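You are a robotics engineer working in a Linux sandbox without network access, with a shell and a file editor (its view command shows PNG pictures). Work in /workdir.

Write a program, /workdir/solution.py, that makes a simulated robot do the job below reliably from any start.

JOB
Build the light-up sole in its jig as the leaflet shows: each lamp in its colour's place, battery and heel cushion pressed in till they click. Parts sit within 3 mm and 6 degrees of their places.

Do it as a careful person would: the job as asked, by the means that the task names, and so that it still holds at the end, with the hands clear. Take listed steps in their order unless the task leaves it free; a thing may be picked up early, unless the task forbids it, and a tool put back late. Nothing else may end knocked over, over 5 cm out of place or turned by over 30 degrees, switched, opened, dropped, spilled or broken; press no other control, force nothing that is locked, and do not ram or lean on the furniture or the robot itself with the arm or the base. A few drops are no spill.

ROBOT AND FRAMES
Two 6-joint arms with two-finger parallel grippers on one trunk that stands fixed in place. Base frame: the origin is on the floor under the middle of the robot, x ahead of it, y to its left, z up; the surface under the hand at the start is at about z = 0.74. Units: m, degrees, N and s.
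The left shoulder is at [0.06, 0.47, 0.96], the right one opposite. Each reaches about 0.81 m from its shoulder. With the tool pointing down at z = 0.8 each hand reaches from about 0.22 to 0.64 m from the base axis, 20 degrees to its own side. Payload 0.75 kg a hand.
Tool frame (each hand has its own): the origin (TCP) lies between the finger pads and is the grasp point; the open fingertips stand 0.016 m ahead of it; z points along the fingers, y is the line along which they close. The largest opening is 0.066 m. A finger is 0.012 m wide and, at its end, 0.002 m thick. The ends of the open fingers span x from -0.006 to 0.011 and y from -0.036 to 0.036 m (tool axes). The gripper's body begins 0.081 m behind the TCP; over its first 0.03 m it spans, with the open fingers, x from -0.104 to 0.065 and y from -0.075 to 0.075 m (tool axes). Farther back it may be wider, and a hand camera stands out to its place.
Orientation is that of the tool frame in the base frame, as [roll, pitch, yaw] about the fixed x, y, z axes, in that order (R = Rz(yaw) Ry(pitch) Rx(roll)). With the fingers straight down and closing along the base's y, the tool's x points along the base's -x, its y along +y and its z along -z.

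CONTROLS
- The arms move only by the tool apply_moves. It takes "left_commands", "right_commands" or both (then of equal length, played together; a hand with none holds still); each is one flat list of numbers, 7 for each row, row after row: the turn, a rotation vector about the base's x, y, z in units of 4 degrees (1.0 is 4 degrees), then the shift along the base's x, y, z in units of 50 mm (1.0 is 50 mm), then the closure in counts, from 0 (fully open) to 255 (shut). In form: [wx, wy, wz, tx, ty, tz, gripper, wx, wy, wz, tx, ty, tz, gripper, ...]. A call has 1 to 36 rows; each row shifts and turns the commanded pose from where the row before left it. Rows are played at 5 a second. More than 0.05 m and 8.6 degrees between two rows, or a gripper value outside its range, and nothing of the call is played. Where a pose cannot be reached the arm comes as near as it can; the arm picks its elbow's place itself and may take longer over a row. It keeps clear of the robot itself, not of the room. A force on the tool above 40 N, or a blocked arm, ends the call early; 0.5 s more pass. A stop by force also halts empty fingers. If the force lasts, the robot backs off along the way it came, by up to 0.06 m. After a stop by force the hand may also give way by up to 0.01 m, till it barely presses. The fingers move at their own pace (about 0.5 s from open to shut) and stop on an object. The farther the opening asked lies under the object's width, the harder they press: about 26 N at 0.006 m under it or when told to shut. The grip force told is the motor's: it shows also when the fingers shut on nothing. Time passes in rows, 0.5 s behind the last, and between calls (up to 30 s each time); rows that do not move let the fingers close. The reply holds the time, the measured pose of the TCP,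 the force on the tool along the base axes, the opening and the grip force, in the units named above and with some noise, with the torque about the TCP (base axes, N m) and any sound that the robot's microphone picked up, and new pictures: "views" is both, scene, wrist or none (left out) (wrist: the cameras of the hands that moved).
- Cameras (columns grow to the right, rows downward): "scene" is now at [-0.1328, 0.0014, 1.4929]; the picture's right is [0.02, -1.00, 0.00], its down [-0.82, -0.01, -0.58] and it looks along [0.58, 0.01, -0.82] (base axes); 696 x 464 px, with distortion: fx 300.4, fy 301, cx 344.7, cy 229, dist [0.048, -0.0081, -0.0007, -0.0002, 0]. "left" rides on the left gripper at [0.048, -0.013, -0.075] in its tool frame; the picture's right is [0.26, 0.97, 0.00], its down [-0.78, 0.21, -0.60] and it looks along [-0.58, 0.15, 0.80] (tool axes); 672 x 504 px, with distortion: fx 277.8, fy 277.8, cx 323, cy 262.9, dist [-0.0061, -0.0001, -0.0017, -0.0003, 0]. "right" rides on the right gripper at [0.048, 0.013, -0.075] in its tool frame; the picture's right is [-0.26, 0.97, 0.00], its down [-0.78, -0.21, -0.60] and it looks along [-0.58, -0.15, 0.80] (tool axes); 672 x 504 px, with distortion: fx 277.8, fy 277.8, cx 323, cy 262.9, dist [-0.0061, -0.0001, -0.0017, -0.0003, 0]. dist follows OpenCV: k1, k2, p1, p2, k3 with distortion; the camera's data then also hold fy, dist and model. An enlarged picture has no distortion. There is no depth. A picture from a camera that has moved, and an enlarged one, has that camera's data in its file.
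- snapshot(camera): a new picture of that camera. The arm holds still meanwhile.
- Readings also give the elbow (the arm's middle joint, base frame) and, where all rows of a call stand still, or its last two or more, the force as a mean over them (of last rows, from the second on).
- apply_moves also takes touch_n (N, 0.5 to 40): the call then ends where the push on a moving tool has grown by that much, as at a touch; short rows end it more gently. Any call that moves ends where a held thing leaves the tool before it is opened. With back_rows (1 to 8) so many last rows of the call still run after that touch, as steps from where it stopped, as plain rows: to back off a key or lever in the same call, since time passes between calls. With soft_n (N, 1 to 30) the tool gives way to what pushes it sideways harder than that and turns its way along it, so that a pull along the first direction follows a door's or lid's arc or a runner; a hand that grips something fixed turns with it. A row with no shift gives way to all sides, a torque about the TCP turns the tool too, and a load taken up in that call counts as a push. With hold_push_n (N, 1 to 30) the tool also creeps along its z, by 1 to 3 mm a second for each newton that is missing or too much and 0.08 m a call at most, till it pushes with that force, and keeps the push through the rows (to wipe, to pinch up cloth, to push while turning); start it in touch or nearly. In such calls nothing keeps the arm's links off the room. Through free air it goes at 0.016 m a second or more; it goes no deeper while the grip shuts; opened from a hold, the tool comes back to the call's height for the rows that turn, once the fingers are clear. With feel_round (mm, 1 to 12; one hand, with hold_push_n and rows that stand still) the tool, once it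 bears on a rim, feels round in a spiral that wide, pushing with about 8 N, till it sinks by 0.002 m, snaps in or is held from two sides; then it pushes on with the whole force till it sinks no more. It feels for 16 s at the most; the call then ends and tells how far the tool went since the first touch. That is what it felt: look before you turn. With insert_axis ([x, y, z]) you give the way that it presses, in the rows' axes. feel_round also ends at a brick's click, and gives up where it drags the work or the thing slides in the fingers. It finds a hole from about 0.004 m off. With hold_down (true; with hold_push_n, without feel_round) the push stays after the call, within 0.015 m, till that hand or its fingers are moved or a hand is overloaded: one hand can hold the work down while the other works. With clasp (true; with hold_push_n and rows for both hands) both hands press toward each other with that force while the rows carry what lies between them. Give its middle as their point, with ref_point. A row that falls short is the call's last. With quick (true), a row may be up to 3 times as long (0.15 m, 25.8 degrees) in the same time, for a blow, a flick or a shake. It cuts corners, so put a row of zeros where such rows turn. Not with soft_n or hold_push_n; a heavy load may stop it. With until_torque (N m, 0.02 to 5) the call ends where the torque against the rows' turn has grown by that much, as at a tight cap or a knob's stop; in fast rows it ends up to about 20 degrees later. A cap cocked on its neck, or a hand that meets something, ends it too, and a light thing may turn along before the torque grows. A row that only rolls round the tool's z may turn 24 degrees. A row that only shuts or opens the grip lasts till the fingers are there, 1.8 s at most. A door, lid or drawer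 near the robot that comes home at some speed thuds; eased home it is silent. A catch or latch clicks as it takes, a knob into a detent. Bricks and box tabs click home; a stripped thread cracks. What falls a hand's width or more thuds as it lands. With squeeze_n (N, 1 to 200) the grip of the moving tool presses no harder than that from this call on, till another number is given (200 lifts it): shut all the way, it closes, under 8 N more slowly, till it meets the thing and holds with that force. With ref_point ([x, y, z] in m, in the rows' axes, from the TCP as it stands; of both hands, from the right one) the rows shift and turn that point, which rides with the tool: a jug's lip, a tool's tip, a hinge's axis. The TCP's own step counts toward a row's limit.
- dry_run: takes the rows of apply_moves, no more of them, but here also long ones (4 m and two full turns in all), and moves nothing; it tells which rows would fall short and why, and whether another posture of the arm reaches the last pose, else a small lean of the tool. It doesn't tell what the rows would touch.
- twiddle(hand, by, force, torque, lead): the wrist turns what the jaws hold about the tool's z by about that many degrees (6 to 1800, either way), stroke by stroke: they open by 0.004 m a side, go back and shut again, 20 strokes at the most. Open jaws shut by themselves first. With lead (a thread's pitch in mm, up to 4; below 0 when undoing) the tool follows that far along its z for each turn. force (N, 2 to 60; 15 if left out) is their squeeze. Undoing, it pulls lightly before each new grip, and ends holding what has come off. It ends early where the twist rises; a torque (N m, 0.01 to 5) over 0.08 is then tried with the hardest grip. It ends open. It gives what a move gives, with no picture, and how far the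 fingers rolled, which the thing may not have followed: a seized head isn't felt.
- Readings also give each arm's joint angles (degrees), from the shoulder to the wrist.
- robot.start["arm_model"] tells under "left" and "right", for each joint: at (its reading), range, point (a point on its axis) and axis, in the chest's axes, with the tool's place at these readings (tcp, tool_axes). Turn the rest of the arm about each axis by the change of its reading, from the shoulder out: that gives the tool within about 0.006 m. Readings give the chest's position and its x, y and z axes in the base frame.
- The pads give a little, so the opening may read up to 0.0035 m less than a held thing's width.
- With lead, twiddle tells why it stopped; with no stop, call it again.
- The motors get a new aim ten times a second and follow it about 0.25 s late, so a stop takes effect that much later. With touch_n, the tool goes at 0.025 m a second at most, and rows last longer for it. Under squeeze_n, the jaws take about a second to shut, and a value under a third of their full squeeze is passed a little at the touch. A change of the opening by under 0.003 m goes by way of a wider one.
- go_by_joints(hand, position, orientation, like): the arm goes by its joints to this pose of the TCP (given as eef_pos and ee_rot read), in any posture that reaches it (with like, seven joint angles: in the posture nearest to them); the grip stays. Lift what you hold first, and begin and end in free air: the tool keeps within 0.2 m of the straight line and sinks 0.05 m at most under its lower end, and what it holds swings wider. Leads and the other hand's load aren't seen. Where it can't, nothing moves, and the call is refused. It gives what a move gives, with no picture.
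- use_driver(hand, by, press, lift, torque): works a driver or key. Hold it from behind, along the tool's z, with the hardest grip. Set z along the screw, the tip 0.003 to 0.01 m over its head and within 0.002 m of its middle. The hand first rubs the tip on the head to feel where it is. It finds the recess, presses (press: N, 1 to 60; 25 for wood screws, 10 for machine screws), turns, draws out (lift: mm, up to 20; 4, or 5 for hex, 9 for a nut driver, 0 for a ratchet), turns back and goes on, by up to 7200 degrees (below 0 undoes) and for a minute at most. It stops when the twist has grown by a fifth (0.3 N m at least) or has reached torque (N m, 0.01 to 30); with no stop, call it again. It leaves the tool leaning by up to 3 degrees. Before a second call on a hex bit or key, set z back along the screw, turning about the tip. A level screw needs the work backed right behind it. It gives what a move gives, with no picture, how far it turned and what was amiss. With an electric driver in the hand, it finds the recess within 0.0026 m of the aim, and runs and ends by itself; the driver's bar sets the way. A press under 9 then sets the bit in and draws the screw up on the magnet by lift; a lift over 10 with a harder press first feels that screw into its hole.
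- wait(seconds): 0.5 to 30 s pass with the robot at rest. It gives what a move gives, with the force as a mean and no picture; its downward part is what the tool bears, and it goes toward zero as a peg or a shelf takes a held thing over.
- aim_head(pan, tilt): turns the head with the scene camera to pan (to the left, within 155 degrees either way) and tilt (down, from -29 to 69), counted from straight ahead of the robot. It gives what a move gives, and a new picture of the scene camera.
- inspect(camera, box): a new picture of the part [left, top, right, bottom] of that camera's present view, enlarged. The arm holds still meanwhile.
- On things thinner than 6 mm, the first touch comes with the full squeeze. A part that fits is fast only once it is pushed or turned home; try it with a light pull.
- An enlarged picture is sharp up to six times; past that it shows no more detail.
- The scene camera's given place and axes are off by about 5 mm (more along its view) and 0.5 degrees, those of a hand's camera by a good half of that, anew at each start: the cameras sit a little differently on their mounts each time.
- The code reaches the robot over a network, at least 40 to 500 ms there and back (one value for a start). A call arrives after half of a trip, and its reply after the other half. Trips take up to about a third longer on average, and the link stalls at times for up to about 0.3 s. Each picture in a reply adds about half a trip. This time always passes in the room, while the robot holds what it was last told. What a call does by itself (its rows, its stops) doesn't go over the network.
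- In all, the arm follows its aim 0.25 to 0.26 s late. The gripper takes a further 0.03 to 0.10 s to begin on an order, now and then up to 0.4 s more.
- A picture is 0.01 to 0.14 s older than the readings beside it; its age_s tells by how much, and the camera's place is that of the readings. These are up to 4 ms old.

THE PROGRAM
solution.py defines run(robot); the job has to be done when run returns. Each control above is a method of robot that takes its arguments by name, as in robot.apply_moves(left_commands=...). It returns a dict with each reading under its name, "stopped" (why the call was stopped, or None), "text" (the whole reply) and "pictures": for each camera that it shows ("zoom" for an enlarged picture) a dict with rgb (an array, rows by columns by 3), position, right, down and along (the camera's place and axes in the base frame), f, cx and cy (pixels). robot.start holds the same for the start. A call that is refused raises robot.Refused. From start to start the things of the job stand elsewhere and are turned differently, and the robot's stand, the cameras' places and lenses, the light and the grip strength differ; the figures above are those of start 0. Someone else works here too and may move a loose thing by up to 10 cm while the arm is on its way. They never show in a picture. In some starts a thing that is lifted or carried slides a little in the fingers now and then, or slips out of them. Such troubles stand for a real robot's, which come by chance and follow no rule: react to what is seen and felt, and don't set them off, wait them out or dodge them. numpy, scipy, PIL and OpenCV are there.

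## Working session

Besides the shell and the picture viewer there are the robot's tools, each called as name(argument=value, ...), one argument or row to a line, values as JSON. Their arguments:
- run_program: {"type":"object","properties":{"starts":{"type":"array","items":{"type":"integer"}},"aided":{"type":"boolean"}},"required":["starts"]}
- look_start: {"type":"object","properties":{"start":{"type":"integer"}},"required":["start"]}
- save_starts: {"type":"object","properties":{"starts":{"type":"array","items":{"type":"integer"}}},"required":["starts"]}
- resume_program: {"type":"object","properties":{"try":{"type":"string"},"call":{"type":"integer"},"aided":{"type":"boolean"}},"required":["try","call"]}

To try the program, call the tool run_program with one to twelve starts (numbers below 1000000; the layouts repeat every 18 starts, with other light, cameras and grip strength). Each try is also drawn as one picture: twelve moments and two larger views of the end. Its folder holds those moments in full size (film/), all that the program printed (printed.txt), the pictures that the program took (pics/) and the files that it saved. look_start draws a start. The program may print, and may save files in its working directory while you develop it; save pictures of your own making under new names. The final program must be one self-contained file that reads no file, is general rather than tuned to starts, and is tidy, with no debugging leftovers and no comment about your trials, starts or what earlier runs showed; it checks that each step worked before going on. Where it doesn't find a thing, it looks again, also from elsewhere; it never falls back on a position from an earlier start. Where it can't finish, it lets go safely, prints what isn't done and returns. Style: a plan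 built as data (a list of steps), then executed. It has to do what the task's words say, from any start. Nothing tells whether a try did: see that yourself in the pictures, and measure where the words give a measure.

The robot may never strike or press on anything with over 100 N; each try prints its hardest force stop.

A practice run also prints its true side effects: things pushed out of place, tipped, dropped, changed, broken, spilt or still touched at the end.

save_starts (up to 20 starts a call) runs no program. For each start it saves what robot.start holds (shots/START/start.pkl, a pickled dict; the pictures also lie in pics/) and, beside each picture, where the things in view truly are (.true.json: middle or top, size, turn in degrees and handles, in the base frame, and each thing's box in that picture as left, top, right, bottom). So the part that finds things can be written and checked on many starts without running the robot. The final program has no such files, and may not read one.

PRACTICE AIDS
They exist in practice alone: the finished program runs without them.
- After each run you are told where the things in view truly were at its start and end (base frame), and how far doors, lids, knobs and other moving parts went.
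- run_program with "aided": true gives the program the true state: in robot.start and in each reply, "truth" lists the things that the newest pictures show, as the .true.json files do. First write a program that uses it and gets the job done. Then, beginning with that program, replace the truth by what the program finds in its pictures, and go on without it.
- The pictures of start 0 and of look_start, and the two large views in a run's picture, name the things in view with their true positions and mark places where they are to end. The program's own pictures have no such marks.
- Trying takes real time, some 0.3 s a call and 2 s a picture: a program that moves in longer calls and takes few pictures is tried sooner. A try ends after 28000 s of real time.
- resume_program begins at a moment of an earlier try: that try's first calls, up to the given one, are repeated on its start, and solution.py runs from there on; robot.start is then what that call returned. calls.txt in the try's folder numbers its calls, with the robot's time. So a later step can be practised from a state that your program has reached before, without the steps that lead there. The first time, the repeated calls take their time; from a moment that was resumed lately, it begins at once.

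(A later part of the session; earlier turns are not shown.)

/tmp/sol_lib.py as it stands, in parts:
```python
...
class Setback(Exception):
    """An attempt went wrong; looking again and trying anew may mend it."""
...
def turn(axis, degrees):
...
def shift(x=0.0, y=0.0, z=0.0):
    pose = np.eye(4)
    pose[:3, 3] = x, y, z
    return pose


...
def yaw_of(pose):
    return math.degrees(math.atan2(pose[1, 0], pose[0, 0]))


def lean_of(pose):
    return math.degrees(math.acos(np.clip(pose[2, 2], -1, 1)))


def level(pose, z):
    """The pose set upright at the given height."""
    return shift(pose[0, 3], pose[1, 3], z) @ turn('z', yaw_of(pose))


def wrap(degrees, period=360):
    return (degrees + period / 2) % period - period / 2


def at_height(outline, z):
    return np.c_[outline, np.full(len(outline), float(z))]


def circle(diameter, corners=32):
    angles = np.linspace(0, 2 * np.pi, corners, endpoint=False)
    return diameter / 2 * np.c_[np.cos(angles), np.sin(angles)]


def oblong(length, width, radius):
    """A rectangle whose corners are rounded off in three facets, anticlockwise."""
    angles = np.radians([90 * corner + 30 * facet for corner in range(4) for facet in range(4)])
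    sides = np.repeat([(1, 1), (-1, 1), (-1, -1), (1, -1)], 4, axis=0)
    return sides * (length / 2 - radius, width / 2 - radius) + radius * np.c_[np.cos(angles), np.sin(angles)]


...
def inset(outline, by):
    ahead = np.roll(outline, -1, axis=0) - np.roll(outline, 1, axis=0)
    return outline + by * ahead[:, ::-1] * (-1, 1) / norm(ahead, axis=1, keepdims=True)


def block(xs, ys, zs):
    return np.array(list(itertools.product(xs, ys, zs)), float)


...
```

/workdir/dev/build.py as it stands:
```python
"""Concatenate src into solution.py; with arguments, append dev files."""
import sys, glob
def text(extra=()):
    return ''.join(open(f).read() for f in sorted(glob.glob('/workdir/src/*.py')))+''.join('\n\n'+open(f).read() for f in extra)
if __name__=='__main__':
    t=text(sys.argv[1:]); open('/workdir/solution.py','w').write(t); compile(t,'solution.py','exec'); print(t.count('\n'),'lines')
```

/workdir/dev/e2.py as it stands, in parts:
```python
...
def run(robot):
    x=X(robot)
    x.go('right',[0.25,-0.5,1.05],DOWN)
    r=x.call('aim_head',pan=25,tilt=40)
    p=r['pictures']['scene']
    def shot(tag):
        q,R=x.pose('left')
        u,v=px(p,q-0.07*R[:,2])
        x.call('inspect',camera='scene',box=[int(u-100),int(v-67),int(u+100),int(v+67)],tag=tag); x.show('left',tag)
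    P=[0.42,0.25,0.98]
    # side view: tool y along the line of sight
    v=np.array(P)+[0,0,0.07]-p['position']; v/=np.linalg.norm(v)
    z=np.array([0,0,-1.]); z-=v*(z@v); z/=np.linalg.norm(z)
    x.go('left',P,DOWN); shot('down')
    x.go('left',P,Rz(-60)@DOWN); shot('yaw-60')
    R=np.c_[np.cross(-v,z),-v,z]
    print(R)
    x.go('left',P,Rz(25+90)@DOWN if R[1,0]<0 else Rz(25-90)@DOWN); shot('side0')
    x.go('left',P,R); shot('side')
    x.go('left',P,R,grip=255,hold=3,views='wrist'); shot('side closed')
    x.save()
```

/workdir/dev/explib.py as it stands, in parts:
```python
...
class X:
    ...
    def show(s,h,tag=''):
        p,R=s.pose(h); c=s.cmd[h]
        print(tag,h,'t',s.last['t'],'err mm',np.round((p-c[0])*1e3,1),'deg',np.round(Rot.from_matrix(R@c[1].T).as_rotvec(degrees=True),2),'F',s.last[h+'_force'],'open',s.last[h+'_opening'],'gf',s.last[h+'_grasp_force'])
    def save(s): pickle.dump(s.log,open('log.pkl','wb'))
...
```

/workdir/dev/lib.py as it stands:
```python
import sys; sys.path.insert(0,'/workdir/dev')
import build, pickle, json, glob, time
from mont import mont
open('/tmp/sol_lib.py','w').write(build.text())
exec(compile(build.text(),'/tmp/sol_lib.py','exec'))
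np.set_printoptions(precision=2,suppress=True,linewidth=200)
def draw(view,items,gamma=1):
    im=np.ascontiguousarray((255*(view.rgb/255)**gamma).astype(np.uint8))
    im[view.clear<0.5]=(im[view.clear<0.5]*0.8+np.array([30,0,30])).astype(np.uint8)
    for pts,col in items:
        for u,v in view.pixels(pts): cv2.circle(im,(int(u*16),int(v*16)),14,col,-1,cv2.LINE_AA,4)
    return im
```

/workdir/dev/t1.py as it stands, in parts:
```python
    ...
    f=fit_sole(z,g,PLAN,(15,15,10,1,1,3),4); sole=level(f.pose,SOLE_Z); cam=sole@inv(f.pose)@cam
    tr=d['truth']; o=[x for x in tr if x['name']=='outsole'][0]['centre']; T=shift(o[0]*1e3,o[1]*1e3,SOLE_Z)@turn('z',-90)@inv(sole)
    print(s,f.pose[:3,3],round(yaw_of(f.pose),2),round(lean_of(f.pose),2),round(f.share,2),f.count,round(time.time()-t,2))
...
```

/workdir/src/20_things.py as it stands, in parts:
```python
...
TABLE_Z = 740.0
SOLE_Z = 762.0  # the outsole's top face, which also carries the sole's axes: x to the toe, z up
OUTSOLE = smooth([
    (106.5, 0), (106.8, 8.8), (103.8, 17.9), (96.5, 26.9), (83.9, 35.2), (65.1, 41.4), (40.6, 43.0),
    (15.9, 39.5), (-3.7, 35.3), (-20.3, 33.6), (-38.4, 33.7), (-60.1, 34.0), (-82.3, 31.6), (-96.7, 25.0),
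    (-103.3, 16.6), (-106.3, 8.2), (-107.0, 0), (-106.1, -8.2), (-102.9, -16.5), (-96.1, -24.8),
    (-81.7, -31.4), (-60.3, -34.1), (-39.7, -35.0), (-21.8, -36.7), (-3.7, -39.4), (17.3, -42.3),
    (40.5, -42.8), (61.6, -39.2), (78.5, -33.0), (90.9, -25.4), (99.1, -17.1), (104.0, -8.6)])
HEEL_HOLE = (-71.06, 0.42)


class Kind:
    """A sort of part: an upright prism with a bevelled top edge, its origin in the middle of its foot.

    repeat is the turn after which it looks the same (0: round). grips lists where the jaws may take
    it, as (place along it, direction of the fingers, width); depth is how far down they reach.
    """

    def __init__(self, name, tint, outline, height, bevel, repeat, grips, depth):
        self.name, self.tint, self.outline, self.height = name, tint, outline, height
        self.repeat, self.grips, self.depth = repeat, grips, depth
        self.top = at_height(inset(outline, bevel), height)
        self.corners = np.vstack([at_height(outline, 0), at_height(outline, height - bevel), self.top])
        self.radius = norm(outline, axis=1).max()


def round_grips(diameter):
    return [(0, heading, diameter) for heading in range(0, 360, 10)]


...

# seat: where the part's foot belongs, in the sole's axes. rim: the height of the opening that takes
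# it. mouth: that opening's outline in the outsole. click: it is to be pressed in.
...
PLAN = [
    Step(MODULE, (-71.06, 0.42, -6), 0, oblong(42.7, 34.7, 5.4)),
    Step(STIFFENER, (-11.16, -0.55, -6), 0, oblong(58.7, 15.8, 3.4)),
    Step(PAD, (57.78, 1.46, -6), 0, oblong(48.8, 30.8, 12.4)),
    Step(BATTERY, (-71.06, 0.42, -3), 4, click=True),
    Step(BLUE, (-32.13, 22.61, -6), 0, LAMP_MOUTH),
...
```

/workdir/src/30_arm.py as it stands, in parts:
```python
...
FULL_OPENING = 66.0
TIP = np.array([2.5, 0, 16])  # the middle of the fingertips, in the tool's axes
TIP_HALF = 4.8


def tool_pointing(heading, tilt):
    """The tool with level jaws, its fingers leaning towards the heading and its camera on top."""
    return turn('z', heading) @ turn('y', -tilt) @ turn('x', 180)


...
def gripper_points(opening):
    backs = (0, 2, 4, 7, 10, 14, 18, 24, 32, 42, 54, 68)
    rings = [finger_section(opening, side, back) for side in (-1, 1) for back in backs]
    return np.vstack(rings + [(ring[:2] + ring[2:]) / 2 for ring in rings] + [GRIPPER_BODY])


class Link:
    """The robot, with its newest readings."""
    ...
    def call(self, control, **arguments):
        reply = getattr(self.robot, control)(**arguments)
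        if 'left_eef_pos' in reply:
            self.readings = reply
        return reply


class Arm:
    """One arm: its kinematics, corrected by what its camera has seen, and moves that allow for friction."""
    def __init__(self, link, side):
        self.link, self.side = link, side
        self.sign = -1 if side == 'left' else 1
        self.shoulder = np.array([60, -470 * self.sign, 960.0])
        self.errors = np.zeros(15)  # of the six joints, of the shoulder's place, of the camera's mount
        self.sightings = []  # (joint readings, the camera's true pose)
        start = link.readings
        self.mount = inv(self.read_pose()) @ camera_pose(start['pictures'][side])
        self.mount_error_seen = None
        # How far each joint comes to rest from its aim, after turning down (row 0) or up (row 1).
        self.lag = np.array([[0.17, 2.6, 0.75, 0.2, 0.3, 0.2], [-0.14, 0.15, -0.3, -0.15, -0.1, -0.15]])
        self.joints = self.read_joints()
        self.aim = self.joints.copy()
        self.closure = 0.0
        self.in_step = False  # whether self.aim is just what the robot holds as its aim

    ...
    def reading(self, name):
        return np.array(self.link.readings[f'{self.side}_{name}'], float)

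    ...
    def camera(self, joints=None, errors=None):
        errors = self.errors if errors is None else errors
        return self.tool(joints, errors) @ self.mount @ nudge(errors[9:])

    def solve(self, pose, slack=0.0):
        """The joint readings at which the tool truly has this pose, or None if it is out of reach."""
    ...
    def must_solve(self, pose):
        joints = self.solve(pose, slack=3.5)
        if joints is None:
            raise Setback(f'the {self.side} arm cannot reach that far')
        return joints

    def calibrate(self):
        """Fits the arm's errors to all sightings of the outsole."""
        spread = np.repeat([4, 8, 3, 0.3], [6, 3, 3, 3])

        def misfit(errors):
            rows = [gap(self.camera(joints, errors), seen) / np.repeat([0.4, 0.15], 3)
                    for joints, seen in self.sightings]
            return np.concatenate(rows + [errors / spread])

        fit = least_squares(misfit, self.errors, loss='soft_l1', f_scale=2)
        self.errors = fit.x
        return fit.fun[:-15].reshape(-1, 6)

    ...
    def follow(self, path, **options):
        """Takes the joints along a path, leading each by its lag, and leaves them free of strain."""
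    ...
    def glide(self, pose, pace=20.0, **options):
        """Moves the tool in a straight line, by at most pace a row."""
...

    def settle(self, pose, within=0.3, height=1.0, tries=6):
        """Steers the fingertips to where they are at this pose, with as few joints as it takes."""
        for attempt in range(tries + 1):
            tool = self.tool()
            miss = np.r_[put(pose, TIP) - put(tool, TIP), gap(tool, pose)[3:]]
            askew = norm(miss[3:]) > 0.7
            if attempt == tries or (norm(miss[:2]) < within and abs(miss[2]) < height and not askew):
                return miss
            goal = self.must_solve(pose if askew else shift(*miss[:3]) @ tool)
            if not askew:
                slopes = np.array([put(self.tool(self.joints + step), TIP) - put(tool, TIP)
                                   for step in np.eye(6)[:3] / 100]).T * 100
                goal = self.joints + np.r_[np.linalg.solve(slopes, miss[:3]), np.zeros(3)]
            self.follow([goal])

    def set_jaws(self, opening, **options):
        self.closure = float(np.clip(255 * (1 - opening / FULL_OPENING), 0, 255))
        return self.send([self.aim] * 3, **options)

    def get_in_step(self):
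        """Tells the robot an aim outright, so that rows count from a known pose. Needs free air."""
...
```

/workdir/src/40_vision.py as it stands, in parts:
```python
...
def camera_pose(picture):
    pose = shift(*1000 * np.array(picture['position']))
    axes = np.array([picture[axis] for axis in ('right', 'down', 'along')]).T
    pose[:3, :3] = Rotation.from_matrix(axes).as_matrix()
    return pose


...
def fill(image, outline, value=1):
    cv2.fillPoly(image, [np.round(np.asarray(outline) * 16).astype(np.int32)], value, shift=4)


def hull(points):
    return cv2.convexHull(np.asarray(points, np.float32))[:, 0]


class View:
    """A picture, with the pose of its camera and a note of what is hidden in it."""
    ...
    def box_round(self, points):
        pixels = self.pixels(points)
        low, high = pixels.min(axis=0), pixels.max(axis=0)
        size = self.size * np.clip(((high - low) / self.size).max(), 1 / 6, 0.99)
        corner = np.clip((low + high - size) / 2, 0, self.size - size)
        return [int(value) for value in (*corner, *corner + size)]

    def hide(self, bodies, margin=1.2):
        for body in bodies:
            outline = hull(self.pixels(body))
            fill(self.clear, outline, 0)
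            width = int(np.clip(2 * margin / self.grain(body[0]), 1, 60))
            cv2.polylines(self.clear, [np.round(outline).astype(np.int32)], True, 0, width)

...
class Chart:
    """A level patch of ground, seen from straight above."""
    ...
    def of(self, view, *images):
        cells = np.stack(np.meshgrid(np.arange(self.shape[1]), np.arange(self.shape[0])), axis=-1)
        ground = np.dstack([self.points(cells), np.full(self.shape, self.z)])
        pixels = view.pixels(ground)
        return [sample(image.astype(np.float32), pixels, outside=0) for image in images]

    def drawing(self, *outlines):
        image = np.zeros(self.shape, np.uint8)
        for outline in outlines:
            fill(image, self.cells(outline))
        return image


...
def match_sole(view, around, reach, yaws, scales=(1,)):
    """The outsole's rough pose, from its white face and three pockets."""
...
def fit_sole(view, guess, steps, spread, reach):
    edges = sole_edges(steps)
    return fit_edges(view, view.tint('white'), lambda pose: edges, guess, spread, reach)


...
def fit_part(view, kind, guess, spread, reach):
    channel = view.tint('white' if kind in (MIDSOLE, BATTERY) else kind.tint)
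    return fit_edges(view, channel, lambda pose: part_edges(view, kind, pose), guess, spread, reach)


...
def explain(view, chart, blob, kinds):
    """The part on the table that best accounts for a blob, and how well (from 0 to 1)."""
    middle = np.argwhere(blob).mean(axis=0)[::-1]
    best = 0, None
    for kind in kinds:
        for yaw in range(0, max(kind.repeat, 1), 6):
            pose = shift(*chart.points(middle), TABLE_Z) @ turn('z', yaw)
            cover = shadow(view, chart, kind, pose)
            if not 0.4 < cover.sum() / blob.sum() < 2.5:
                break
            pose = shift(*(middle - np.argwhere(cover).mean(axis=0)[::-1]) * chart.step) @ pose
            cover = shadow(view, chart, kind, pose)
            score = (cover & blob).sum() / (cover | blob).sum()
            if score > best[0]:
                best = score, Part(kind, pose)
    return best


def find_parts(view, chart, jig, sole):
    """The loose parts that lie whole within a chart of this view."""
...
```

```bash
cd /workdir/dev; sed -i "s|tr=d\['truth'\];|tr=json.load(open(glob.glob(f'/workdir/shots/{s}/pics/*scene*.true.json')[0]))['things'];|" t1.py; python3 t1.py
```

```text
1 [559.56  22.02 761.27] -89.85 0.24 1.0 800 0.13
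 time 0.59
    flasher module 0.88 | flasher module [ 1.42 -0.27] -1
    battery 0.91 | flasher battery [-0.13 -0.33] -2
    stiffener 0.73 | sole stiffener [1.93 1.27] 7
    forefoot pad 0.92 | forefoot pad [1.76 0.35] 0
    heel cushion 0.93 | heel cushion [1.66 0.11] 
    red lamp 0.81 | heel cushion [  22.81 -161.17] 
    flasher module 0.87 | flasher module [2.3  0.66] -1
    green lamp 0.84 | lamp capsule [0.95 0.52] 
    green lamp 0.9 | lamp capsule [3.3  0.86] 
    stiffener 0.62 | sole stiffener [5.24 0.81] 7
    forefoot pad 0.91 | forefoot pad [1.88 0.42] 0
    blue lamp 0.96 | lamp capsule [ 1.52 -0.39] 
    heel cushion 0.93 | heel cushion [1.67 0.13] 
    red lamp 0.81 | heel cushion [  22.88 -161.11] 
    red lamp 0.82 | lamp capsule [131.59 122.38] 
    red lamp 0.75 | lamp capsule [2.48 0.48] 
    red lamp 0.78 | lamp capsule [ 2.37 -0.04] 
    green lamp 0.92 | lamp capsule [3.08 0.77] 
    midsole 0.91 | midsole [3.58 1.01] 2
    blue lamp 0.94 | lamp capsule [ 2.06 -0.11] 
    blue lamp 0.93 | lamp capsule [ 1.81 -0.14] 
    red lamp 0.84 | lamp capsule [131.56 122.63] 
    red lamp 0.75 | lamp capsule [2.5  0.58] 
    red lamp 0.77 | lamp capsule [ 2.38 -0.16] 
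  missing ['outsole']
2 [552.66 141.96 764.27] -89.23 0.54 1.0 799 0.09
 time 0.49
    green lamp 0.86 | lamp capsule [2.1  0.71] 
    green lamp 0.91 | lamp capsule [0.8 0.8] 
    stiffener 0.85 | sole stiffener [1.54 0.08] 0
    battery 0.81 | flasher battery [-0.46 -0.42] 4
    forefoot pad 0.93 | forefoot pad [ 1.05 -0.  ] 3
    heel cushion 0.94 | heel cushion [2.43 1.23] 
    red lamp 0.8 | flasher battery [203.2  -46.07] 
    red lamp 0.8 | lamp capsule [1.36 0.31] 
    green lamp 0.88 | lamp capsule [2.2  0.64] 
    green lamp 0.89 | lamp capsule [0.91 0.83] 
    flasher module 0.91 | flasher module [2.17 1.08] 1
    battery 0.82 | flasher battery [-0.47 -0.37] 4
    midsole 0.66 | midsole [19.24 18.54] 1
    blue lamp 0.93 | lamp capsule [1.21 0.37] 
    blue lamp 0.96 | lamp capsule [1.22 1.23] 
    heel cushion 0.93 | heel cushion [2.27 1.01] 
    red lamp 0.81 | flasher battery [203.2 -46.2] 
    red lamp 0.79 | lamp capsule [1.34 0.14] 
    red lamp 0.71 | outsole [ 234.3 -107.1] 
    red lamp 0.81 | lamp capsule [ 1.49 -0.41] 
    midsole 0.94 | midsole [ 1.75 -1.42] 1
    blue lamp 0.95 | lamp capsule [0.99 0.32] 
    blue lamp 0.95 | lamp capsule [1.38 1.17] 
    red lamp 0.81 | lamp capsule [ 1.48 -0.42] 
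  missing ['outsole']
3 [548.75  36.28 761.85] -89.77 0.19 1.0 800 0.08
 time 0.42
    red lamp 0.8 | heel cushion [153.58  24.91] 
    green lamp 0.83 | midsole [ 65.5 144.6] 
    red lamp 0.83 | heel cushion [153.14  24.6 ] 
    red lamp 0.85 | outsole [220.65 -27.99] 
    green lamp 0.83 | midsole [ 65.51 144.61] 
    red lamp 0.85 | outsole [220.65 -27.99] 
  missing ['outsole']
4 [539.47  -8.71 758.17] -89.92 0.91 1.0 800 0.07
 time 0.4
    red lamp 0.8 | forefoot pad [  19.36 -164.42] 
    red lamp 0.8 | forefoot pad [  19.48 -164.37] 
    red lamp 0.74 | forefoot pad [  84.88 -219.25] 
    red lamp 0.72 | outsole [206.38  44.56] 
    red lamp 0.83 | outsole [191.86 -96.86] 
    red lamp 0.83 | outsole [191.89 -96.83] 
  missing ['outsole']
5 [554.05 -70.93 753.07] -90.21 0.59 1.0 802 0.08
 time 0.41
    red lamp 0.81 | forefoot pad [  84.65 -179.47] 
    red lamp 0.8 | forefoot pad [  84.81 -179.43] 
    red lamp 0.83 | outsole [234.74 -39.49] 
    red lamp 0.83 | outsole [234.8  -39.48] 
  missing ['flasher module', 'outsole']
6 [558.79 132.08 760.89] -89.77 0.2 1.0 799 0.08
 time 0.52
    midsole 0.77 | midsole [10.23 11.71] 0
  missing ['outsole']
```

```bash
cd /workdir; python3 - <<'E'
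import re
p='src/20_things.py'; t=open(p).read()
a=t.index('def round_grips'); b=t.index('# seat: where')
t=t[:a]+'''MODULE = Kind('flasher module', 'green', oblong(42, 34, 5), 10, 0.6, 180, [(0, 0, 34), (0, 90, 42)], 5.5)
STIFFENER = Kind('stiffener', 'grey', oblong(58, 15, 3), 14, 0.6, 180, [(0, 0, 15), (0, 90, 58)], 7)
PAD = Kind('forefoot pad', 'yellow', oblong(48, 30, 12), 14, 1, 180, [(0, 0, 30), (0, 90, 48)], 7)
BATTERY = Kind('battery', 'grey', oblong(24, 16, 2), 11, 0.6, 180, [(0, 0, 16), (0, 90, 24)], 5.5)
CUSHION = Kind('heel cushion', 'red', circle(30), 10, 2, ROUND, [(0, 0, 30)], 6)
RED, GREEN, BLUE = (Kind(f'{tint} lamp', tint, circle(14), 15, 2.5, ROUND, [(0, 0, 14)], 8)
                    for tint in ('red', 'green', 'blue'))
MIDSOLE = Kind('midsole', 'grey', inset(OUTSOLE, 5), 17, 1, 360,
               [(along, heading, 60) for along in (-30, -45, -60) for heading in (0, 180)], 11)

'''+t[b:]
t=t.replace("repeat is the turn after which it looks the same (0: round).","repeat is a turn after which it looks the same.")
t=t.replace("HEEL_HOLE = (-71.06, 0.42)\n","HEEL_HOLE = (-71.06, 0.42)\nROUND = 10  # a round part is planned for in turns of this size\n")
t=t.replace('''        self.radius = norm(outline, axis=1).max()
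''','''        self.radius = norm(outline, axis=1).max()

    def alike(self, pose):
        return [pose @ turn('z', yaw) for yaw in range(0, 360, self.repeat)]
''')
open(p,'w').write(t)
p='src/40_vision.py'; t=open(p).read()
t=t.replace("range(0, max(kind.repeat, 1), 6)","range(0, kind.repeat, 10 if kind.repeat == ROUND else 6)")
open(p,'w').write(t)
p='src/30_arm.py'; t=open(p).read()
t=t.replace('''    def settle(self''','''    def swing(self, start, goal, points):
        """A path by the joints, raised wherever one of the tool's points would dip too low."""
        steps = int((np.abs(goal - start) / (3.5, 3.5, 3.5, 6, 6, 7.5)).max()) + 1
        floor = min(CARRY_Z, *(put(self.tool(joints), points)[:, 2].min() for joints in (start, goal)))
        path = []
        for share in np.arange(1, steps) / steps:
            joints = start + share * (goal - start)
            for _ in range(3):
                lowest = min(put(self.tool(joints), points), key=lambda point: point[2])
                joints[1] -= math.degrees(max(floor - lowest[2], 0) / norm((lowest - self.shoulder)[:2]))
            path.append(joints)
        return path + [goal]

    def travel(self, goal, terrain, load=np.zeros((0, 3))):
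        """Goes to these joint angles over the things on the table; load is what the jaws hold."""
        points = np.vstack([gripper_points(self.opening), load])
        drawn_in = [np.array([joints[0], 5, 100, 0, 65, joints[5]]) for joints in (self.joints, goal)]
        for stops in ([self.joints, goal], [self.joints, *drawn_in, goal]):
            path = [joints for leg in zip(stops, stops[1:]) for joints in self.swing(*leg, points)]
            if all(terrain.clearance(put(self.tool(joints), points), 'roomy') > 0 for joints in path[1:-2]):
                break
        self.follow(path)

    def settle(self''')
t=t.replace("TIP_HALF = 4.8\n","TIP_HALF = 4.8\nCARRY_Z = 792.0\n")
open(p,'w').write(t)
E
cat > src/50_bench.py <<'E'


# --------------------------------------------------------------------------------------- the bench

class Terrain:
    """How high things stand over the table, with a small and with a generous margin round them."""

    chart = Chart((-300, -1100), (1200, 1100), TABLE_Z)

    def __init__(self, bodies):
        self.heights = {}
        for name, margin in (('tight', 1.5), ('roomy', 7)):
            image = self.heights[name] = np.zeros(self.chart.shape, np.uint8)
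            for body in sorted(bodies, key=lambda body: body[:, 2].max()):
                outline, height = hull(self.chart.cells(body)), int(np.clip(body[:, 2].max() - TABLE_Z + 0.5, 0, 255))
                fill(image, outline, height)
                cv2.polylines(image, [np.round(outline).astype(np.int32)], True, height, int(2 * margin))

    def clearance(self, points, margin='tight'):
        cells = np.clip(self.chart.cells(points) + 0.5, 0, np.array(self.chart.shape[::-1]) - 1).astype(int)
        heights = self.heights[margin][cells[:, 1], cells[:, 0]]
        return np.where(heights > 0, points[:, 2] - TABLE_Z - heights, 99).min()


ROBOT_STAND = block((-300, 185), (-800, 800), (TABLE_Z, 835))


class Bench:
    """What the scene camera tells: where the sole, the leaflet and the loose parts are."""

    def __init__(self, link):
        self.link, self.loose, self.done = link, [], []
        for tilt in (45, 38, 52):
            self.overview = link.call('aim_head', pan=0, tilt=tilt)['pictures']['scene']
            self.eye = camera_pose(self.overview)
            guess = match_sole(View(self.overview, self.eye), shift(520, 0, SOLE_Z) @ turn('z', -90),
                               np.array([180, 420]), range(-30, 31, 5))
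            view = self.look(put(guess, block((-150, 150), (-70, 70), [0])))
            guess = match_sole(view, guess, np.array([16, 16]), range(-4, 5, 2))
            fit = fit_sole(view, guess, PLAN, (15, 15, 10, 1, 1, 3), 4)
            if fit.share > 0.7:
                break
        else:
            raise Setback('the outsole is not to be seen')
        self.sole = level(fit.pose, SOLE_Z)
        self.eye = self.sole @ inv(fit.pose) @ self.eye
        self.jig = [put(self.sole, body) for body in (
            block((-137, 137), (-72, 72), (-22, -14)), block((-158, 158), (-14, 14), (-22, -9)),
            np.vstack([at_height(inset(OUTSOLE, -10), z) for z in (-14, -1)]))]
        self.outsole = put(self.sole, np.vstack([at_height(inset(OUTSOLE, -1.5), z) for z in (-14, 0)]))
        self.find_table()

    def look(self, at):
        box = View(self.overview, self.eye).box_round(at)
        return View(self.link.call('inspect', camera='scene', box=box)['pictures']['zoom'], self.eye)

    def find_table(self):
        """Finds how wide the table is, and the leaflet that stands on it."""
        view, chart = View(self.overview, self.eye), Chart((230, -1000), (900, 1000), TABLE_Z, step=3.0)
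        table, = chart.of(view, view.tint('table'))
        across = chart.points(np.argwhere(table[:, 20:120].mean(axis=1) > 0.4) * (0, 1))[:, 1]
        self.span = across.min() + 15, across.max() - 15
        cover = (table < 0.5) & (chart.drawing(block((230, 905), self.span, [0])[[0, 1, 3, 2]]) > 0)
        cover = (cover & (chart.drawing(*map(hull, (body[:, :2] for body in self.jig))) == 0)).astype(np.uint8)
        cover = cv2.morphologyEx(cv2.morphologyEx(cover, cv2.MORPH_CLOSE, np.ones((3, 3))), cv2.MORPH_OPEN, np.ones((41, 15)))
        self.leaflet = []
        for border in cv2.findContours(cover, cv2.RETR_EXTERNAL, cv2.CHAIN_APPROX_NONE)[0]:
            outline = chart.points(border[:, 0])
            if outline[:, 0].max() > 890:
                foot = np.array([outline[(outline @ (1, -side)).argmin()] + (-6, 8 * side) for side in (-1, 1)])
                self.leaflet.append(np.vstack([at_height(foot + (back, 0), z)
                                               for back in (0, 160) for z in (TABLE_Z, 1020)]))

    def survey(self):
        """Looks the table over for loose parts. The arms have to be out of the way."""
        low, high = self.span
        found = []
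        for left, right in ((low, low + 0.6 * (high - low)), (high - 0.6 * (high - low), high)):
            view = self.look(block((330, 860), (left, right), [TABLE_Z]))
            view.hide(self.leaflet, margin=0)
            found += find_parts(view, Chart((200, low), (880, high), TABLE_Z + 8), self.jig, [self.outsole])
        self.loose = []
        for _, part in sorted(found, key=lambda entry: -entry[0]):
            if all(norm(part.pose[:2, 3] - other.pose[:2, 3]) > max(part.kind.radius, other.kind.radius) * 0.4 + 6
                   for other in self.loose):
                self.loose.append(part)

    def seat(self, step, sole=None):
        return (self.sole if sole is None else sole) @ shift(*step.seat)

    def built(self, sole=None):
        return [put(self.seat(step, sole), step.kind.corners) for step in self.done]

    def terrain(self, without=None):
        loose = [put(part.pose, part.kind.corners) for part in self.loose if part is not without]
        return Terrain([ROBOT_STAND, self.outsole] + self.jig + self.leaflet + self.built() + loose)
E
cat > src/60_planner.py <<'E'


# ------------------------------------------------------------------------------- choosing the grasp

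TILTS = (0, 10, 18, 25, 32, 38, 43)
HOVER = 48.0  # how far above its grasp the hand looks at a part

Grasp = namedtuple('Grasp', 'arm hold width')  # hold: the tool's pose in the part's axes
Stance = namedtuple('Stance', 'cost pose joints')  # pose: the part's
Carry = namedtuple('Carry', 'cost grasp start end')


def hold_of(kind, along, heading, tilt):
    """The tool's pose on a part, with the lowest corner of the fingers near the part's middle line."""
    anchor = TIP - (0.8 * TIP_HALF * min(tilt / 20, 1), 0, 0)
    hold = tool_pointing(heading, tilt) @ shift(*-anchor)
    lowest = put(hold, TIP - (TIP_HALF, 0, 0))[2]
    return shift(along, 0, kind.height - kind.depth - lowest) @ hold


def grasps_of(kind, arms):
    return [(((tilt - 25) / 22) ** 2 + abs(along) / 60 + (width > 52),
             Grasp(arm, hold_of(kind, along, heading, tilt), width))
            for arm in arms for along, heading, width in kind.grips for tilt in TILTS]


def wide_opening(width):
    return min(width + 13, FULL_OPENING)


def stances(grasp, poses, terrain, opening):
    """Those poses of a part at which this grasp is within reach and clear of other things, best first."""
    points, found = gripper_points(opening), []
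    for pose in poses:
        tool = pose @ grasp.hold
        joints = grasp.arm.solve(tool)
        if joints is None or grasp.arm.solve(shift(z=HOVER) @ tool) is None:
            continue
        placed = put(tool, points)
        if terrain.clearance(placed) < 0.5:
            continue
        strain = np.array([(joints[1] - 62) / 6, (abs(joints[3]) - 60) / 50, (30 - joints[4]) / 15,
                           (abs(joints[5]) - 158) / 12])
        crowding = np.clip(1 - terrain.clearance(placed, 'roomy') / 4, 0, 2)
        found.append(Stance((np.maximum(strain, 0) ** 2).sum() + crowding, pose, joints))
    return sorted(found, key=lambda stance: stance.cost)


def cheapest_carry(cost, grasp, starts, ends):
    carries = [Carry(cost + start.cost + end.cost + abs(start.joints[5] - end.joints[5]) / 250,
                     grasp, start.pose, end.pose) for start in starts for end in ends]
    return min(carries, key=lambda carry: carry.cost, default=None)


def set_depth(step):
    """How far the jaws can take a part into its opening before they would land on the rim."""
    if step.kind is MIDSOLE:
        return step.rim - step.seat[2]
    return min(step.rim - step.seat[2], step.kind.height - step.kind.depth - 1)


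def plan_carry(bench, arms, step, part):
    """How to take a part to its seat, or else to a free spot from which a hand can do so.

    Returns the carry, and whether it ends at the seat; the carry is None if no hand can take the part.
    """
    kind, terrain = part.kind, bench.terrain(without=part)
    seats = kind.alike(bench.sole @ shift(*step.seat[:2], step.rim - set_depth(step)))
    if kind is BATTERY:
        seats = seats[:1]
    options = [(cost, grasp, stances(grasp, kind.alike(part.pose), terrain, wide_opening(grasp.width)),
                stances(grasp, seats, terrain, grasp.width + 5)) for cost, grasp in grasps_of(kind, arms)]
    direct = min(filter(None, (cheapest_carry(*option) for option in options)), key=lambda carry: carry.cost, default=None)
    if direct and direct.cost < 6:
        return direct, True
    takers, setters = ([option for arm in arms for option in sorted(
        (option for option in options if option[side] and option[1].arm is arm),
        key=lambda option: option[0] + option[side][0].cost)[:3]] for side in (2, 3))
    best, best_cost = direct, direct.cost - 3 if direct else math.inf
    footprint = at_height(inset(kind.outline, -14), 0)
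    footprint = np.vstack([footprint * (scale, scale, 1) for scale in (0.2, 0.5, 0.75, 1)])
    for x, y, yaw in itertools.product(range(300, 481, 45), range(-240, 361, 50),
                                       range(0, kind.repeat, 30 if kind.repeat == 360 else 45)):
        spot = shift(x, y, TABLE_Z) @ turn('z', yaw)
        ground = put(spot, footprint)
        if terrain.clearance(ground, 'roomy') < 0 or ground[:, 0].min() < 235:
            continue
        poses = kind.alike(spot)[::3 if kind.repeat == ROUND else 1]
        first = [cheapest_carry(cost, grasp, starts, stances(grasp, poses, terrain, wide_opening(grasp.width)))
                 for cost, grasp, starts, _ in takers]
        first = min(filter(None, first), key=lambda carry: carry.cost, default=None)
        if first is None or first.cost >= best_cost:
            continue
        for cost, grasp, _, ends in setters:
            second = cheapest_carry(cost, grasp, stances(grasp, poses, terrain, wide_opening(grasp.width)), ends)
            total = second and first.cost + second.cost + norm(spot[:2, 3] - part.pose[:2, 3]) / 600
            if second and total < best_cost:
                best, best_cost = first, total
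    return best, best is direct


def plan_sightings(arm, bench, count=6):
    """Postures from which the hand sees the outsole, chosen to tell the most about the arm's errors."""
    terrain, points, offers = bench.terrain(), gripper_points(FULL_OPENING), []
    towards = math.degrees(math.atan2(*(bench.sole[:2, 3] - arm.shoulder[:2])[::-1]))
    for heading, tilt in itertools.product((-110, -80, -55, -25, 25, 55, 80, 110), (5, 20, 35, 50, 60)):
        for distance in (190, 230, 280, 340):
            tool = tool_pointing(towards + heading, tilt)
            tool = shift(*bench.sole[:3, 3] - put(tool @ arm.mount, distance * np.array([0, -0.39, 0.92]))) @ tool
            joints, placed = arm.solve(tool), put(tool, points)
            if (joints is not None and joints[4] > 20 and placed[:, 2].min() > 825
                    and all(terrain.clearance(placed + (side, 0, 0), 'roomy') > 35 for side in (-30, 0, 30))):
                slopes = [gap(arm.camera(joints), arm.camera(joints, arm.errors + step)) for step in np.eye(15) / 10]
                offers.append((joints, 10 * np.array(slopes) / np.repeat([0.4, 0.15], 3) * 200 / distance))
                break
    knowledge, chosen = np.diag(1 / ERROR_SPREAD ** 2), []
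    while offers and len(chosen) < count:
        gains = [np.linalg.slogdet(knowledge + slopes @ slopes.T)[1] for _, slopes in offers]
        joints, slopes = offers.pop(int(np.argmax(gains)))
        knowledge = knowledge + slopes @ slopes.T
        chosen.append(joints)
    return sorted(chosen, key=lambda joints: joints[5])
E
python3 - <<'E'
p='/workdir/src/30_arm.py'; t=open(p).read()
t=t.replace("        spread = np.repeat([4, 8, 3, 0.3], [6, 3, 3, 3])\n\n","").replace("errors / spread","errors / ERROR_SPREAD")
t=t.replace("CARRY_Z = 792.0\n","CARRY_Z = 792.0\nERROR_SPREAD = np.repeat([4, 8, 3, 0.3], [6, 3, 3, 3])\n")
t=t.replace("        self.mount_error_seen = None\n","")
open(p,'w').write(t)
E
cat > src/70_job.py <<'E'


# ----------------------------------------------------------------------------------------- the job

class Job:
    def __init__(self, robot):
        self.link = Link(robot)
        self.arms = [Arm(self.link, side) for side in ('left', 'right')]
        self.bench = None

    def park(self, arm):
        terrain = self.bench.terrain() if self.bench else Terrain([])
        arm.travel(np.array([-25, -30, 120, 0, 85, np.clip(arm.joints[5], -120, 120)]), terrain)
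        if not arm.in_step:
            arm.get_in_step()

    def prepare(self):
        for arm in self.arms:
            self.park(arm)
        self.bench = Bench(self.link)
        self.bench.survey()
        for arm in self.arms:
            self.calibrate(arm)
            self.park(arm)

    def calibrate(self, arm):
        sole = self.bench.sole
        for joints in plan_sightings(arm, self.bench):
            arm.travel(joints, self.bench.terrain())
            doubt = 60 if len(arm.sightings) < 2 else 30
            view = arm.look(put(sole, at_height(inset(OUTSOLE, -0.6 * doubt), 0)))
            guess = match_sole(view, sole, np.array([doubt, doubt]), range(-9, 10, 3), (0.88, 0.94, 1, 1.06, 1.12))
            fit = fit_sole(view, guess, PLAN, (15, 15, 15, 6, 6, 6), 7)
            fit = fit_sole(view, fit.pose, PLAN, (15, 15, 15, 6, 6, 6), 2)
            if fit.share > 0.7 and fit.count > 300:
                arm.sightings.append((arm.joints, sole @ inv(fit.pose) @ view.pose))
                misfit = arm.calibrate()
            note('sighting', arm.side, arm.joints, fit.share, fit.count, gap(sole, fit.pose))
        if len(arm.sightings) < 4:
            raise Setback(f'the {arm.side} hand does not see the outsole well enough')
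        note('calibrated', arm.errors, np.abs(misfit * np.repeat([0.4, 0.15], 3)).max(axis=0))

    def measure_loose(self, arm, kind, pose):
        """The pose of a part on the table, from the hand's camera."""
        room = kind.radius + 28
        view = arm.look(put(pose, at_height(circle(2 * room, 8), 8)))
        if kind is not MIDSOLE:
            chart = Chart(pose[:2, 3] - room - 15, pose[:2, 3] + room + 15, TABLE_Z + 8, step=0.5)
            near = [part.pose for _, part in find_parts(view, chart, self.bench.jig[:2], [self.bench.outsole])
                    if part.kind is kind]
            if not near:
                raise Setback(f'the {kind.name} is no longer where it was')
            found = min(near, key=lambda other: norm(other[:2, 3] - pose[:2, 3]))
            twist = 0 if kind.repeat == ROUND else wrap(yaw_of(found) - yaw_of(pose), kind.repeat)
            pose = shift(*found[:3, 3]) @ turn('z', yaw_of(pose) + twist)
        fit = fit_part(view, kind, pose, (8, 8, 0.4, 0.1, 0.1, 0.01 if kind.repeat == ROUND else 8), 6 if kind is MIDSOLE else 3)
        note('loose', kind.name, fit.share, fit.count, gap(pose, fit.pose))
        if fit.share < 0.5:
            raise Setback(f'the {kind.name} does not look as it should')
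        return level(fit.pose, TABLE_Z)

    def pick(self, part, carry):
        """Takes a part off the table. Returns its pose in the tool's axes."""
        kind, (arm, hold, width) = part.kind, carry.grasp
        terrain = self.bench.terrain(without=part)
        arm.closure = 255 * (1 - wide_opening(width) / FULL_OPENING)
        arm.travel(arm.must_solve(shift(z=HOVER) @ carry.start @ hold), terrain)
        pose = self.measure_loose(arm, kind, carry.start)
        arm.glide(shift(z=kind.depth + 6) @ pose @ hold)
        note('over', arm.settle(shift(z=kind.depth + 5) @ pose @ hold, within=1.5, height=2))
        arm.glide(shift(z=1) @ pose @ hold, pace=6)
        note('at', arm.settle(pose @ hold, within=0.8, height=0.7))
        held = inv(arm.tool()) @ pose
        arm.set_jaws(0)
        note('grip', kind.name, width, arm.opening, arm.reading('grasp_force'))
        if abs(arm.opening - width + 1) > 4:
            raise Setback(f'the jaws missed the {kind.name}')
        held[1, 3] = inv(hold)[1, 3]
        arm.glide(shift(z=CARRY_Z - TABLE_Z + 2) @ arm.tool())
        return held
E
cat > dev/hook.py <<'E'
import pickle as _pickle, time as _time, traceback as _tb
np.set_printoptions(precision=2, suppress=True, linewidth=220)
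_LOG = []
_STATE = {'calls': 0}
def note(*a):
    print(f"[{_STATE['calls']}]", *[round(float(x), 2) if isinstance(x, (float, np.floating)) else x for x in a], flush=True)
class _Rec:
    def __init__(s, robot): s.r = robot; s.start = robot.start; s.Refused = robot.Refused
    def __getattr__(s, name):
        def f(**k):
            r = getattr(s.r, name)(**k); _STATE['calls'] += 1
            _LOG.append((_STATE['calls'], name, k, {a: b for a, b in r.items() if a != 'pictures'}))
            if r.get('stopped') or 'out of reach' in r['text']: note('STOP', r.get('stopped'), [l for l in r['text'].split('\n') if 'reach' in l])
            return r
        return f
_VIEWS = []
_old_view = View.__init__
def _keep(view, tag, **extra):
    _pickle.dump(dict(rgb=cv2.imencode('.png', view.rgb.astype(np.uint8))[1], clear=np.packbits(view.clear > 0.5), pose=view.pose, focal=view.focal, centre=view.centre, bend=view.bend, **extra),
                 open(f"v{_STATE['calls']:04d}_{tag}.pkl", 'wb'))
_old_look = Arm.look
def _look(self, *a, **k):
    v = _old_look(self, *a, **k); _keep(v, self.side, tool=self.tool(), joints=self.joints, opening=self.opening); return v
Arm.look = _look
_old_blook = Bench.look
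def _blook(self, *a, **k):
    v = _old_blook(self, *a, **k); _keep(v, 'scene'); return v
Bench.look = _blook
def _finish():
    _pickle.dump(_LOG, open('log.pkl', 'wb'))
E
cat > dev/x1.py <<'E'
def run(robot):
    try: _run(_Rec(robot))
    except Exception: _tb.print_exc()
    _finish()
def _run(robot):
    job = Job(robot); job.prepare(); b = job.bench
    note('sole', b.sole[:3, 3], yaw_of(b.sole), b.span, [l[[0, 1]] for l in b.leaflet])
    for step in PLAN[:7]:
      for attempt in range(2):
        b.survey()
        plans = [(plan_carry(b, job.arms, step, p), p) for p in b.loose if p.kind is step.kind]
        (carry, final), part = min((x for x in plans if x[0][0]), key=lambda x: x[0][0].cost + 5 * (not x[0][1]))
        arm, hold, width = carry.grasp; kind = step.kind
        note('PLAN', kind.name, arm.side, final, carry.cost, width, 'tilt', 180 - lean_of(hold), arm.solve(carry.start @ hold), arm.solve(carry.end @ hold))
        held = job.pick(part, carry)
        note('held', gap(inv(hold), held))
        v = arm.look(put(arm.tool() @ held, at_height(circle(2 * kind.radius + 30, 8), 8))); _keep(v, 'lifted', held=held, tool=arm.tool(), kind=kind.name)
        f = fit_part(v, kind, arm.tool() @ held, (2, 2, 1, 2, 2, 0.01 if kind.repeat == ROUND else 3), 2.5); note('inhand', f.share, f.count, gap(arm.tool() @ held, f.pose))
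        terrain = b.terrain(without=part); load = put(held, kind.corners)
        up = shift(z=CARRY_Z + 1 - carry.end[2, 3])
        arm.travel(arm.must_solve(up @ carry.end @ hold), terrain, load)
        if not final:
            arm.glide(shift(z=5) @ carry.end @ inv(held)); arm.settle(shift(z=4) @ carry.end @ inv(held), 2, 2)
            arm.glide(shift(z=0) @ carry.end @ inv(held), pace=3); note('down', arm.settle(carry.end @ inv(held), 2, 0.6))
            arm.set_jaws(wide_opening(width)); arm.glide(shift(z=HOVER) @ arm.tool()); job.park(arm); continue
        rel = inv(b.sole) @ carry.end; sole = b.sole; depth = set_depth(step)
        for h in (12, 5):
            goal = shift(z=depth + h) @ sole @ rel @ inv(held)
            arm.glide(goal); note('hover', arm.settle(goal, 0.3 if h < 10 else 1, 1.5))
            v = arm.look(put(sole @ rel, at_height(circle(130, 8), 8))); _keep(v, 'hover', held=held, tool=arm.tool(), kind=kind.name, sole=sole, done=len(b.done))
            f = fit_part(v, kind, arm.tool() @ held, (2, 2, 1, 2, 2, 0.01 if kind.repeat == ROUND else 3), 2); note('inhand', f.share, f.count, gap(arm.tool() @ held, f.pose))
            held = inv(arm.tool()) @ f.pose
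            v.hide([put(f.pose, kind.corners)] + b.built(sole))
            f = fit_sole(v, sole, [s for s in PLAN if s not in b.done] if 0 else PLAN[len(b.done):], (3, 3, 1.5, .5, .5, 1), 2.5); note('sole', f.share, f.count, gap(sole @ rel, f.pose @ rel))
            sole = f.pose
        goal = sole @ rel @ inv(held)
        note('pre', arm.settle(shift(z=depth + 2.5) @ goal, 0.2, 1.2))
        for z in np.r_[np.arange(depth + 0.5, 0, -2), 0]:
            arm.follow([arm.must_solve(shift(z=z) @ goal)])
            note(' z', z, gap(sole @ rel, arm.tool() @ held), arm.reading('force'), arm.opening)
        v = arm.look(put(sole @ rel, at_height(circle(130, 8), 8))); _keep(v, 'set', held=held, tool=arm.tool(), kind=kind.name, sole=sole, done=len(b.done))
        arm.set_jaws(width + 5); arm.glide(shift(z=40) @ arm.tool())
        v = arm.look(put(sole @ rel, at_height(circle(130, 8), 8))); _keep(v, 'after', seat=sole @ rel, kind=kind.name, sole=sole, done=len(b.done))
        note('lag', arm.lag.ravel())
        b.done.append(step); job.park(arm); break
E
python3 dev/build.py dev/hook.py dev/x1.py
```

```text
1117 lines
```

run_program(
  starts=[3],
)

```text
start 3: the program ran to its end; ended at 173 s after 80 calls; force stops 0; side effects: none; picture: runs/011_start3/film.png
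truly, at the start (base frame, m): flasher module middle [0.421, 0.102, 0.745], turned 93.0 degrees; sole stiffener middle [0.321, 0.323, 0.747], turned 24.0 degrees; forefoot pad middle [0.474, 0.218, 0.747], turned -115.0 degrees; lamp capsule middle [0.356, -0.269, 0.747], turned -108.0 degrees; lamp capsule middle [0.447, -0.206, 0.747], turned -166.0 degrees; lamp capsule middle [0.337, -0.081, 0.747], turned -168.0 degrees; lamp capsule middle [0.478, -0.171, 0.747], turned -153.0 degrees; lamp capsule middle [0.366, -0.232, 0.747], turned -45.0 degrees; midsole middle [0.582, -0.268, 0.748], turned -107.0 degrees; flasher battery middle [0.388, 0.339, 0.745], turned -71.0 degrees; heel cushion middle [0.636, 0.217, 0.745], turned -136.0 degrees; outsole middle [0.555, 0.03, 0.755], turned -90.0 degrees
truly, at the end (base frame, m): flasher module middle [0.555, 0.101, 0.761], turned 90.0 degrees; sole stiffener middle [0.321, 0.323, 0.747], turned 24.0 degrees; forefoot pad middle [0.474, 0.218, 0.747], turned -115.0 degrees; lamp capsule middle [0.356, -0.269, 0.747], turned -108.0 degrees; lamp capsule middle [0.447, -0.206, 0.747], turned -166.0 degrees; lamp capsule middle [0.337, -0.081, 0.747], turned -168.0 degrees; lamp capsule middle [0.478, -0.171, 0.747], turned -153.0 degrees; lamp capsule middle [0.366, -0.232, 0.747], turned -45.0 degrees; midsole middle [0.582, -0.268, 0.748], turned -107.0 degrees; flasher battery middle [0.388, 0.339, 0.745], turned -71.0 degrees; heel cushion middle [0.636, 0.217, 0.745], turned -136.0 degrees; outsole middle [0.555, 0.03, 0.755], turned -90.0 degrees
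7  31.9  104.12 -97.97  37.21 -54.28] 1.0 801 [-0.67 -0.83  1.27  0.05 -0.26 -0.06]
[33] sighting right [ 25.86  32.6  100.91  95.6   37.89  56.21] 0.99 775 [-0.04 -0.37  0.66  0.19  0.07  0.02]
[35] sighting right [24.56 65.71 32.32 50.26 74.59 92.71] 0.99 793 [-0.03  0.51  0.7   0.17  0.17  0.01]
[37] sighting right [ 37.9   48.3   62.9   27.52  42.5  130.72] 0.99 628 [-0.35  0.23 -0.18 -0.05  0.05 -0.  ]
[37] calibrated [ 0.07  0.07  0.22  0.29  1.44  1.02  1.89  4.94  1.6   1.84  1.73  5.09 -0.4   0.21  0.14] [0.24 0.19 0.13 0.1  0.07 0.06]
[38] sole [548.68  36.24 762.  ] -89.79 (np.float64(-550.0), np.float64(623.0)) [array([[ 701., -114.,  740.],
       [ 713.,  319.,  740.]])]
[40] PLAN flasher module left True 0.78 34 tilt 25.0 [ 37.45  40.73  93.3   35.96  35.43 100.04] [ 29.3   58.75  52.01  26.01  58.94 108.09]
[42] loose flasher module 0.75 107 [ 0.19  0.26 -0.31 -0.   -0.   -2.44]
[44] over [0.76 0.78 1.36 0.01 0.11 0.37]
[48] at [-0.35  0.12 -0.43  0.04 -0.09  0.19]
[49] grip flasher module 34 32.8 24.6
[50] held [-0.31  0.    0.33  0.17 -0.04 -0.14]
[51] inhand 0.98 104 [-0.84 -0.12 -0.36 -0.5  -0.01  0.17]
[53] hover [ 0.7   0.54  0.75 -0.08 -0.03  0.14]
[54] inhand 0.97 103 [-0.79 -0.04 -0.48 -0.28 -0.47  0.07]
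[54] sole 0.97 238 [-0.25  0.39 -0.07  0.12 -0.12 -0.01]
[61] hover [ 0.97 -1.34  1.89 -0.71 -0.24  0.19]
[62] inhand 0.96 100 [ 0.12 -0.03  0.17  0.45 -0.75 -0.08]
[62] sole 0.98 239 [-0.17  0.02  0.01  0.01  0.01  0.01]
[68] pre [ 2.04  0.19  2.79 -0.46  0.04  0.3 ]
[69]  z 4.0 [-1.94 -0.3   3.93  0.25  0.08 -0.3 ] [-14.3   7.4  -1.6] 32.8
[70]  z 2.0 [ 0.48  0.11  2.59 -0.08 -0.2   0.02] [10.2 -5.4 -0.9] 32.8
[71]  z 0.0 [ 0.12 -0.17  1.35  0.05  0.15 -0.06] [-14.7   7.8   0.1] 32.8
[75] lag [ 0.17  2.82  0.69  0.18  0.13 -0.39 -0.18  0.05  0.7   0.01  0.03 -0.28]
[78] PLAN stiffener left True 1.51 15 tilt 38.0 [ 13.41  36.45 109.49  24.51  67.73  21.4 ] [ 30.92  63.77  46.88  40.73  54.82 101.43]
[80] loose stiffener 0.41 69 [-0.37 -0.35 -0.49  0.   -0.    0.72]
Traceback (most recent call last):
  File "solution.py", line 1074, in run
    try: _run(_Rec(robot))
         ~~~~^^^^^^^^^^^^^
  File "solution.py", line 1087, in _run
    held = job.pick(part, carry)
  File "solution.py", line 1026, in pick
    pose = self.measure_loose(arm, kind, carry.start)
  File "solution.py", line 1017, in measure_loose
    raise Setback(f'the {kind.name} does not look as it should')
<run_path>.Setback: the stiffener does not look as it should
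```

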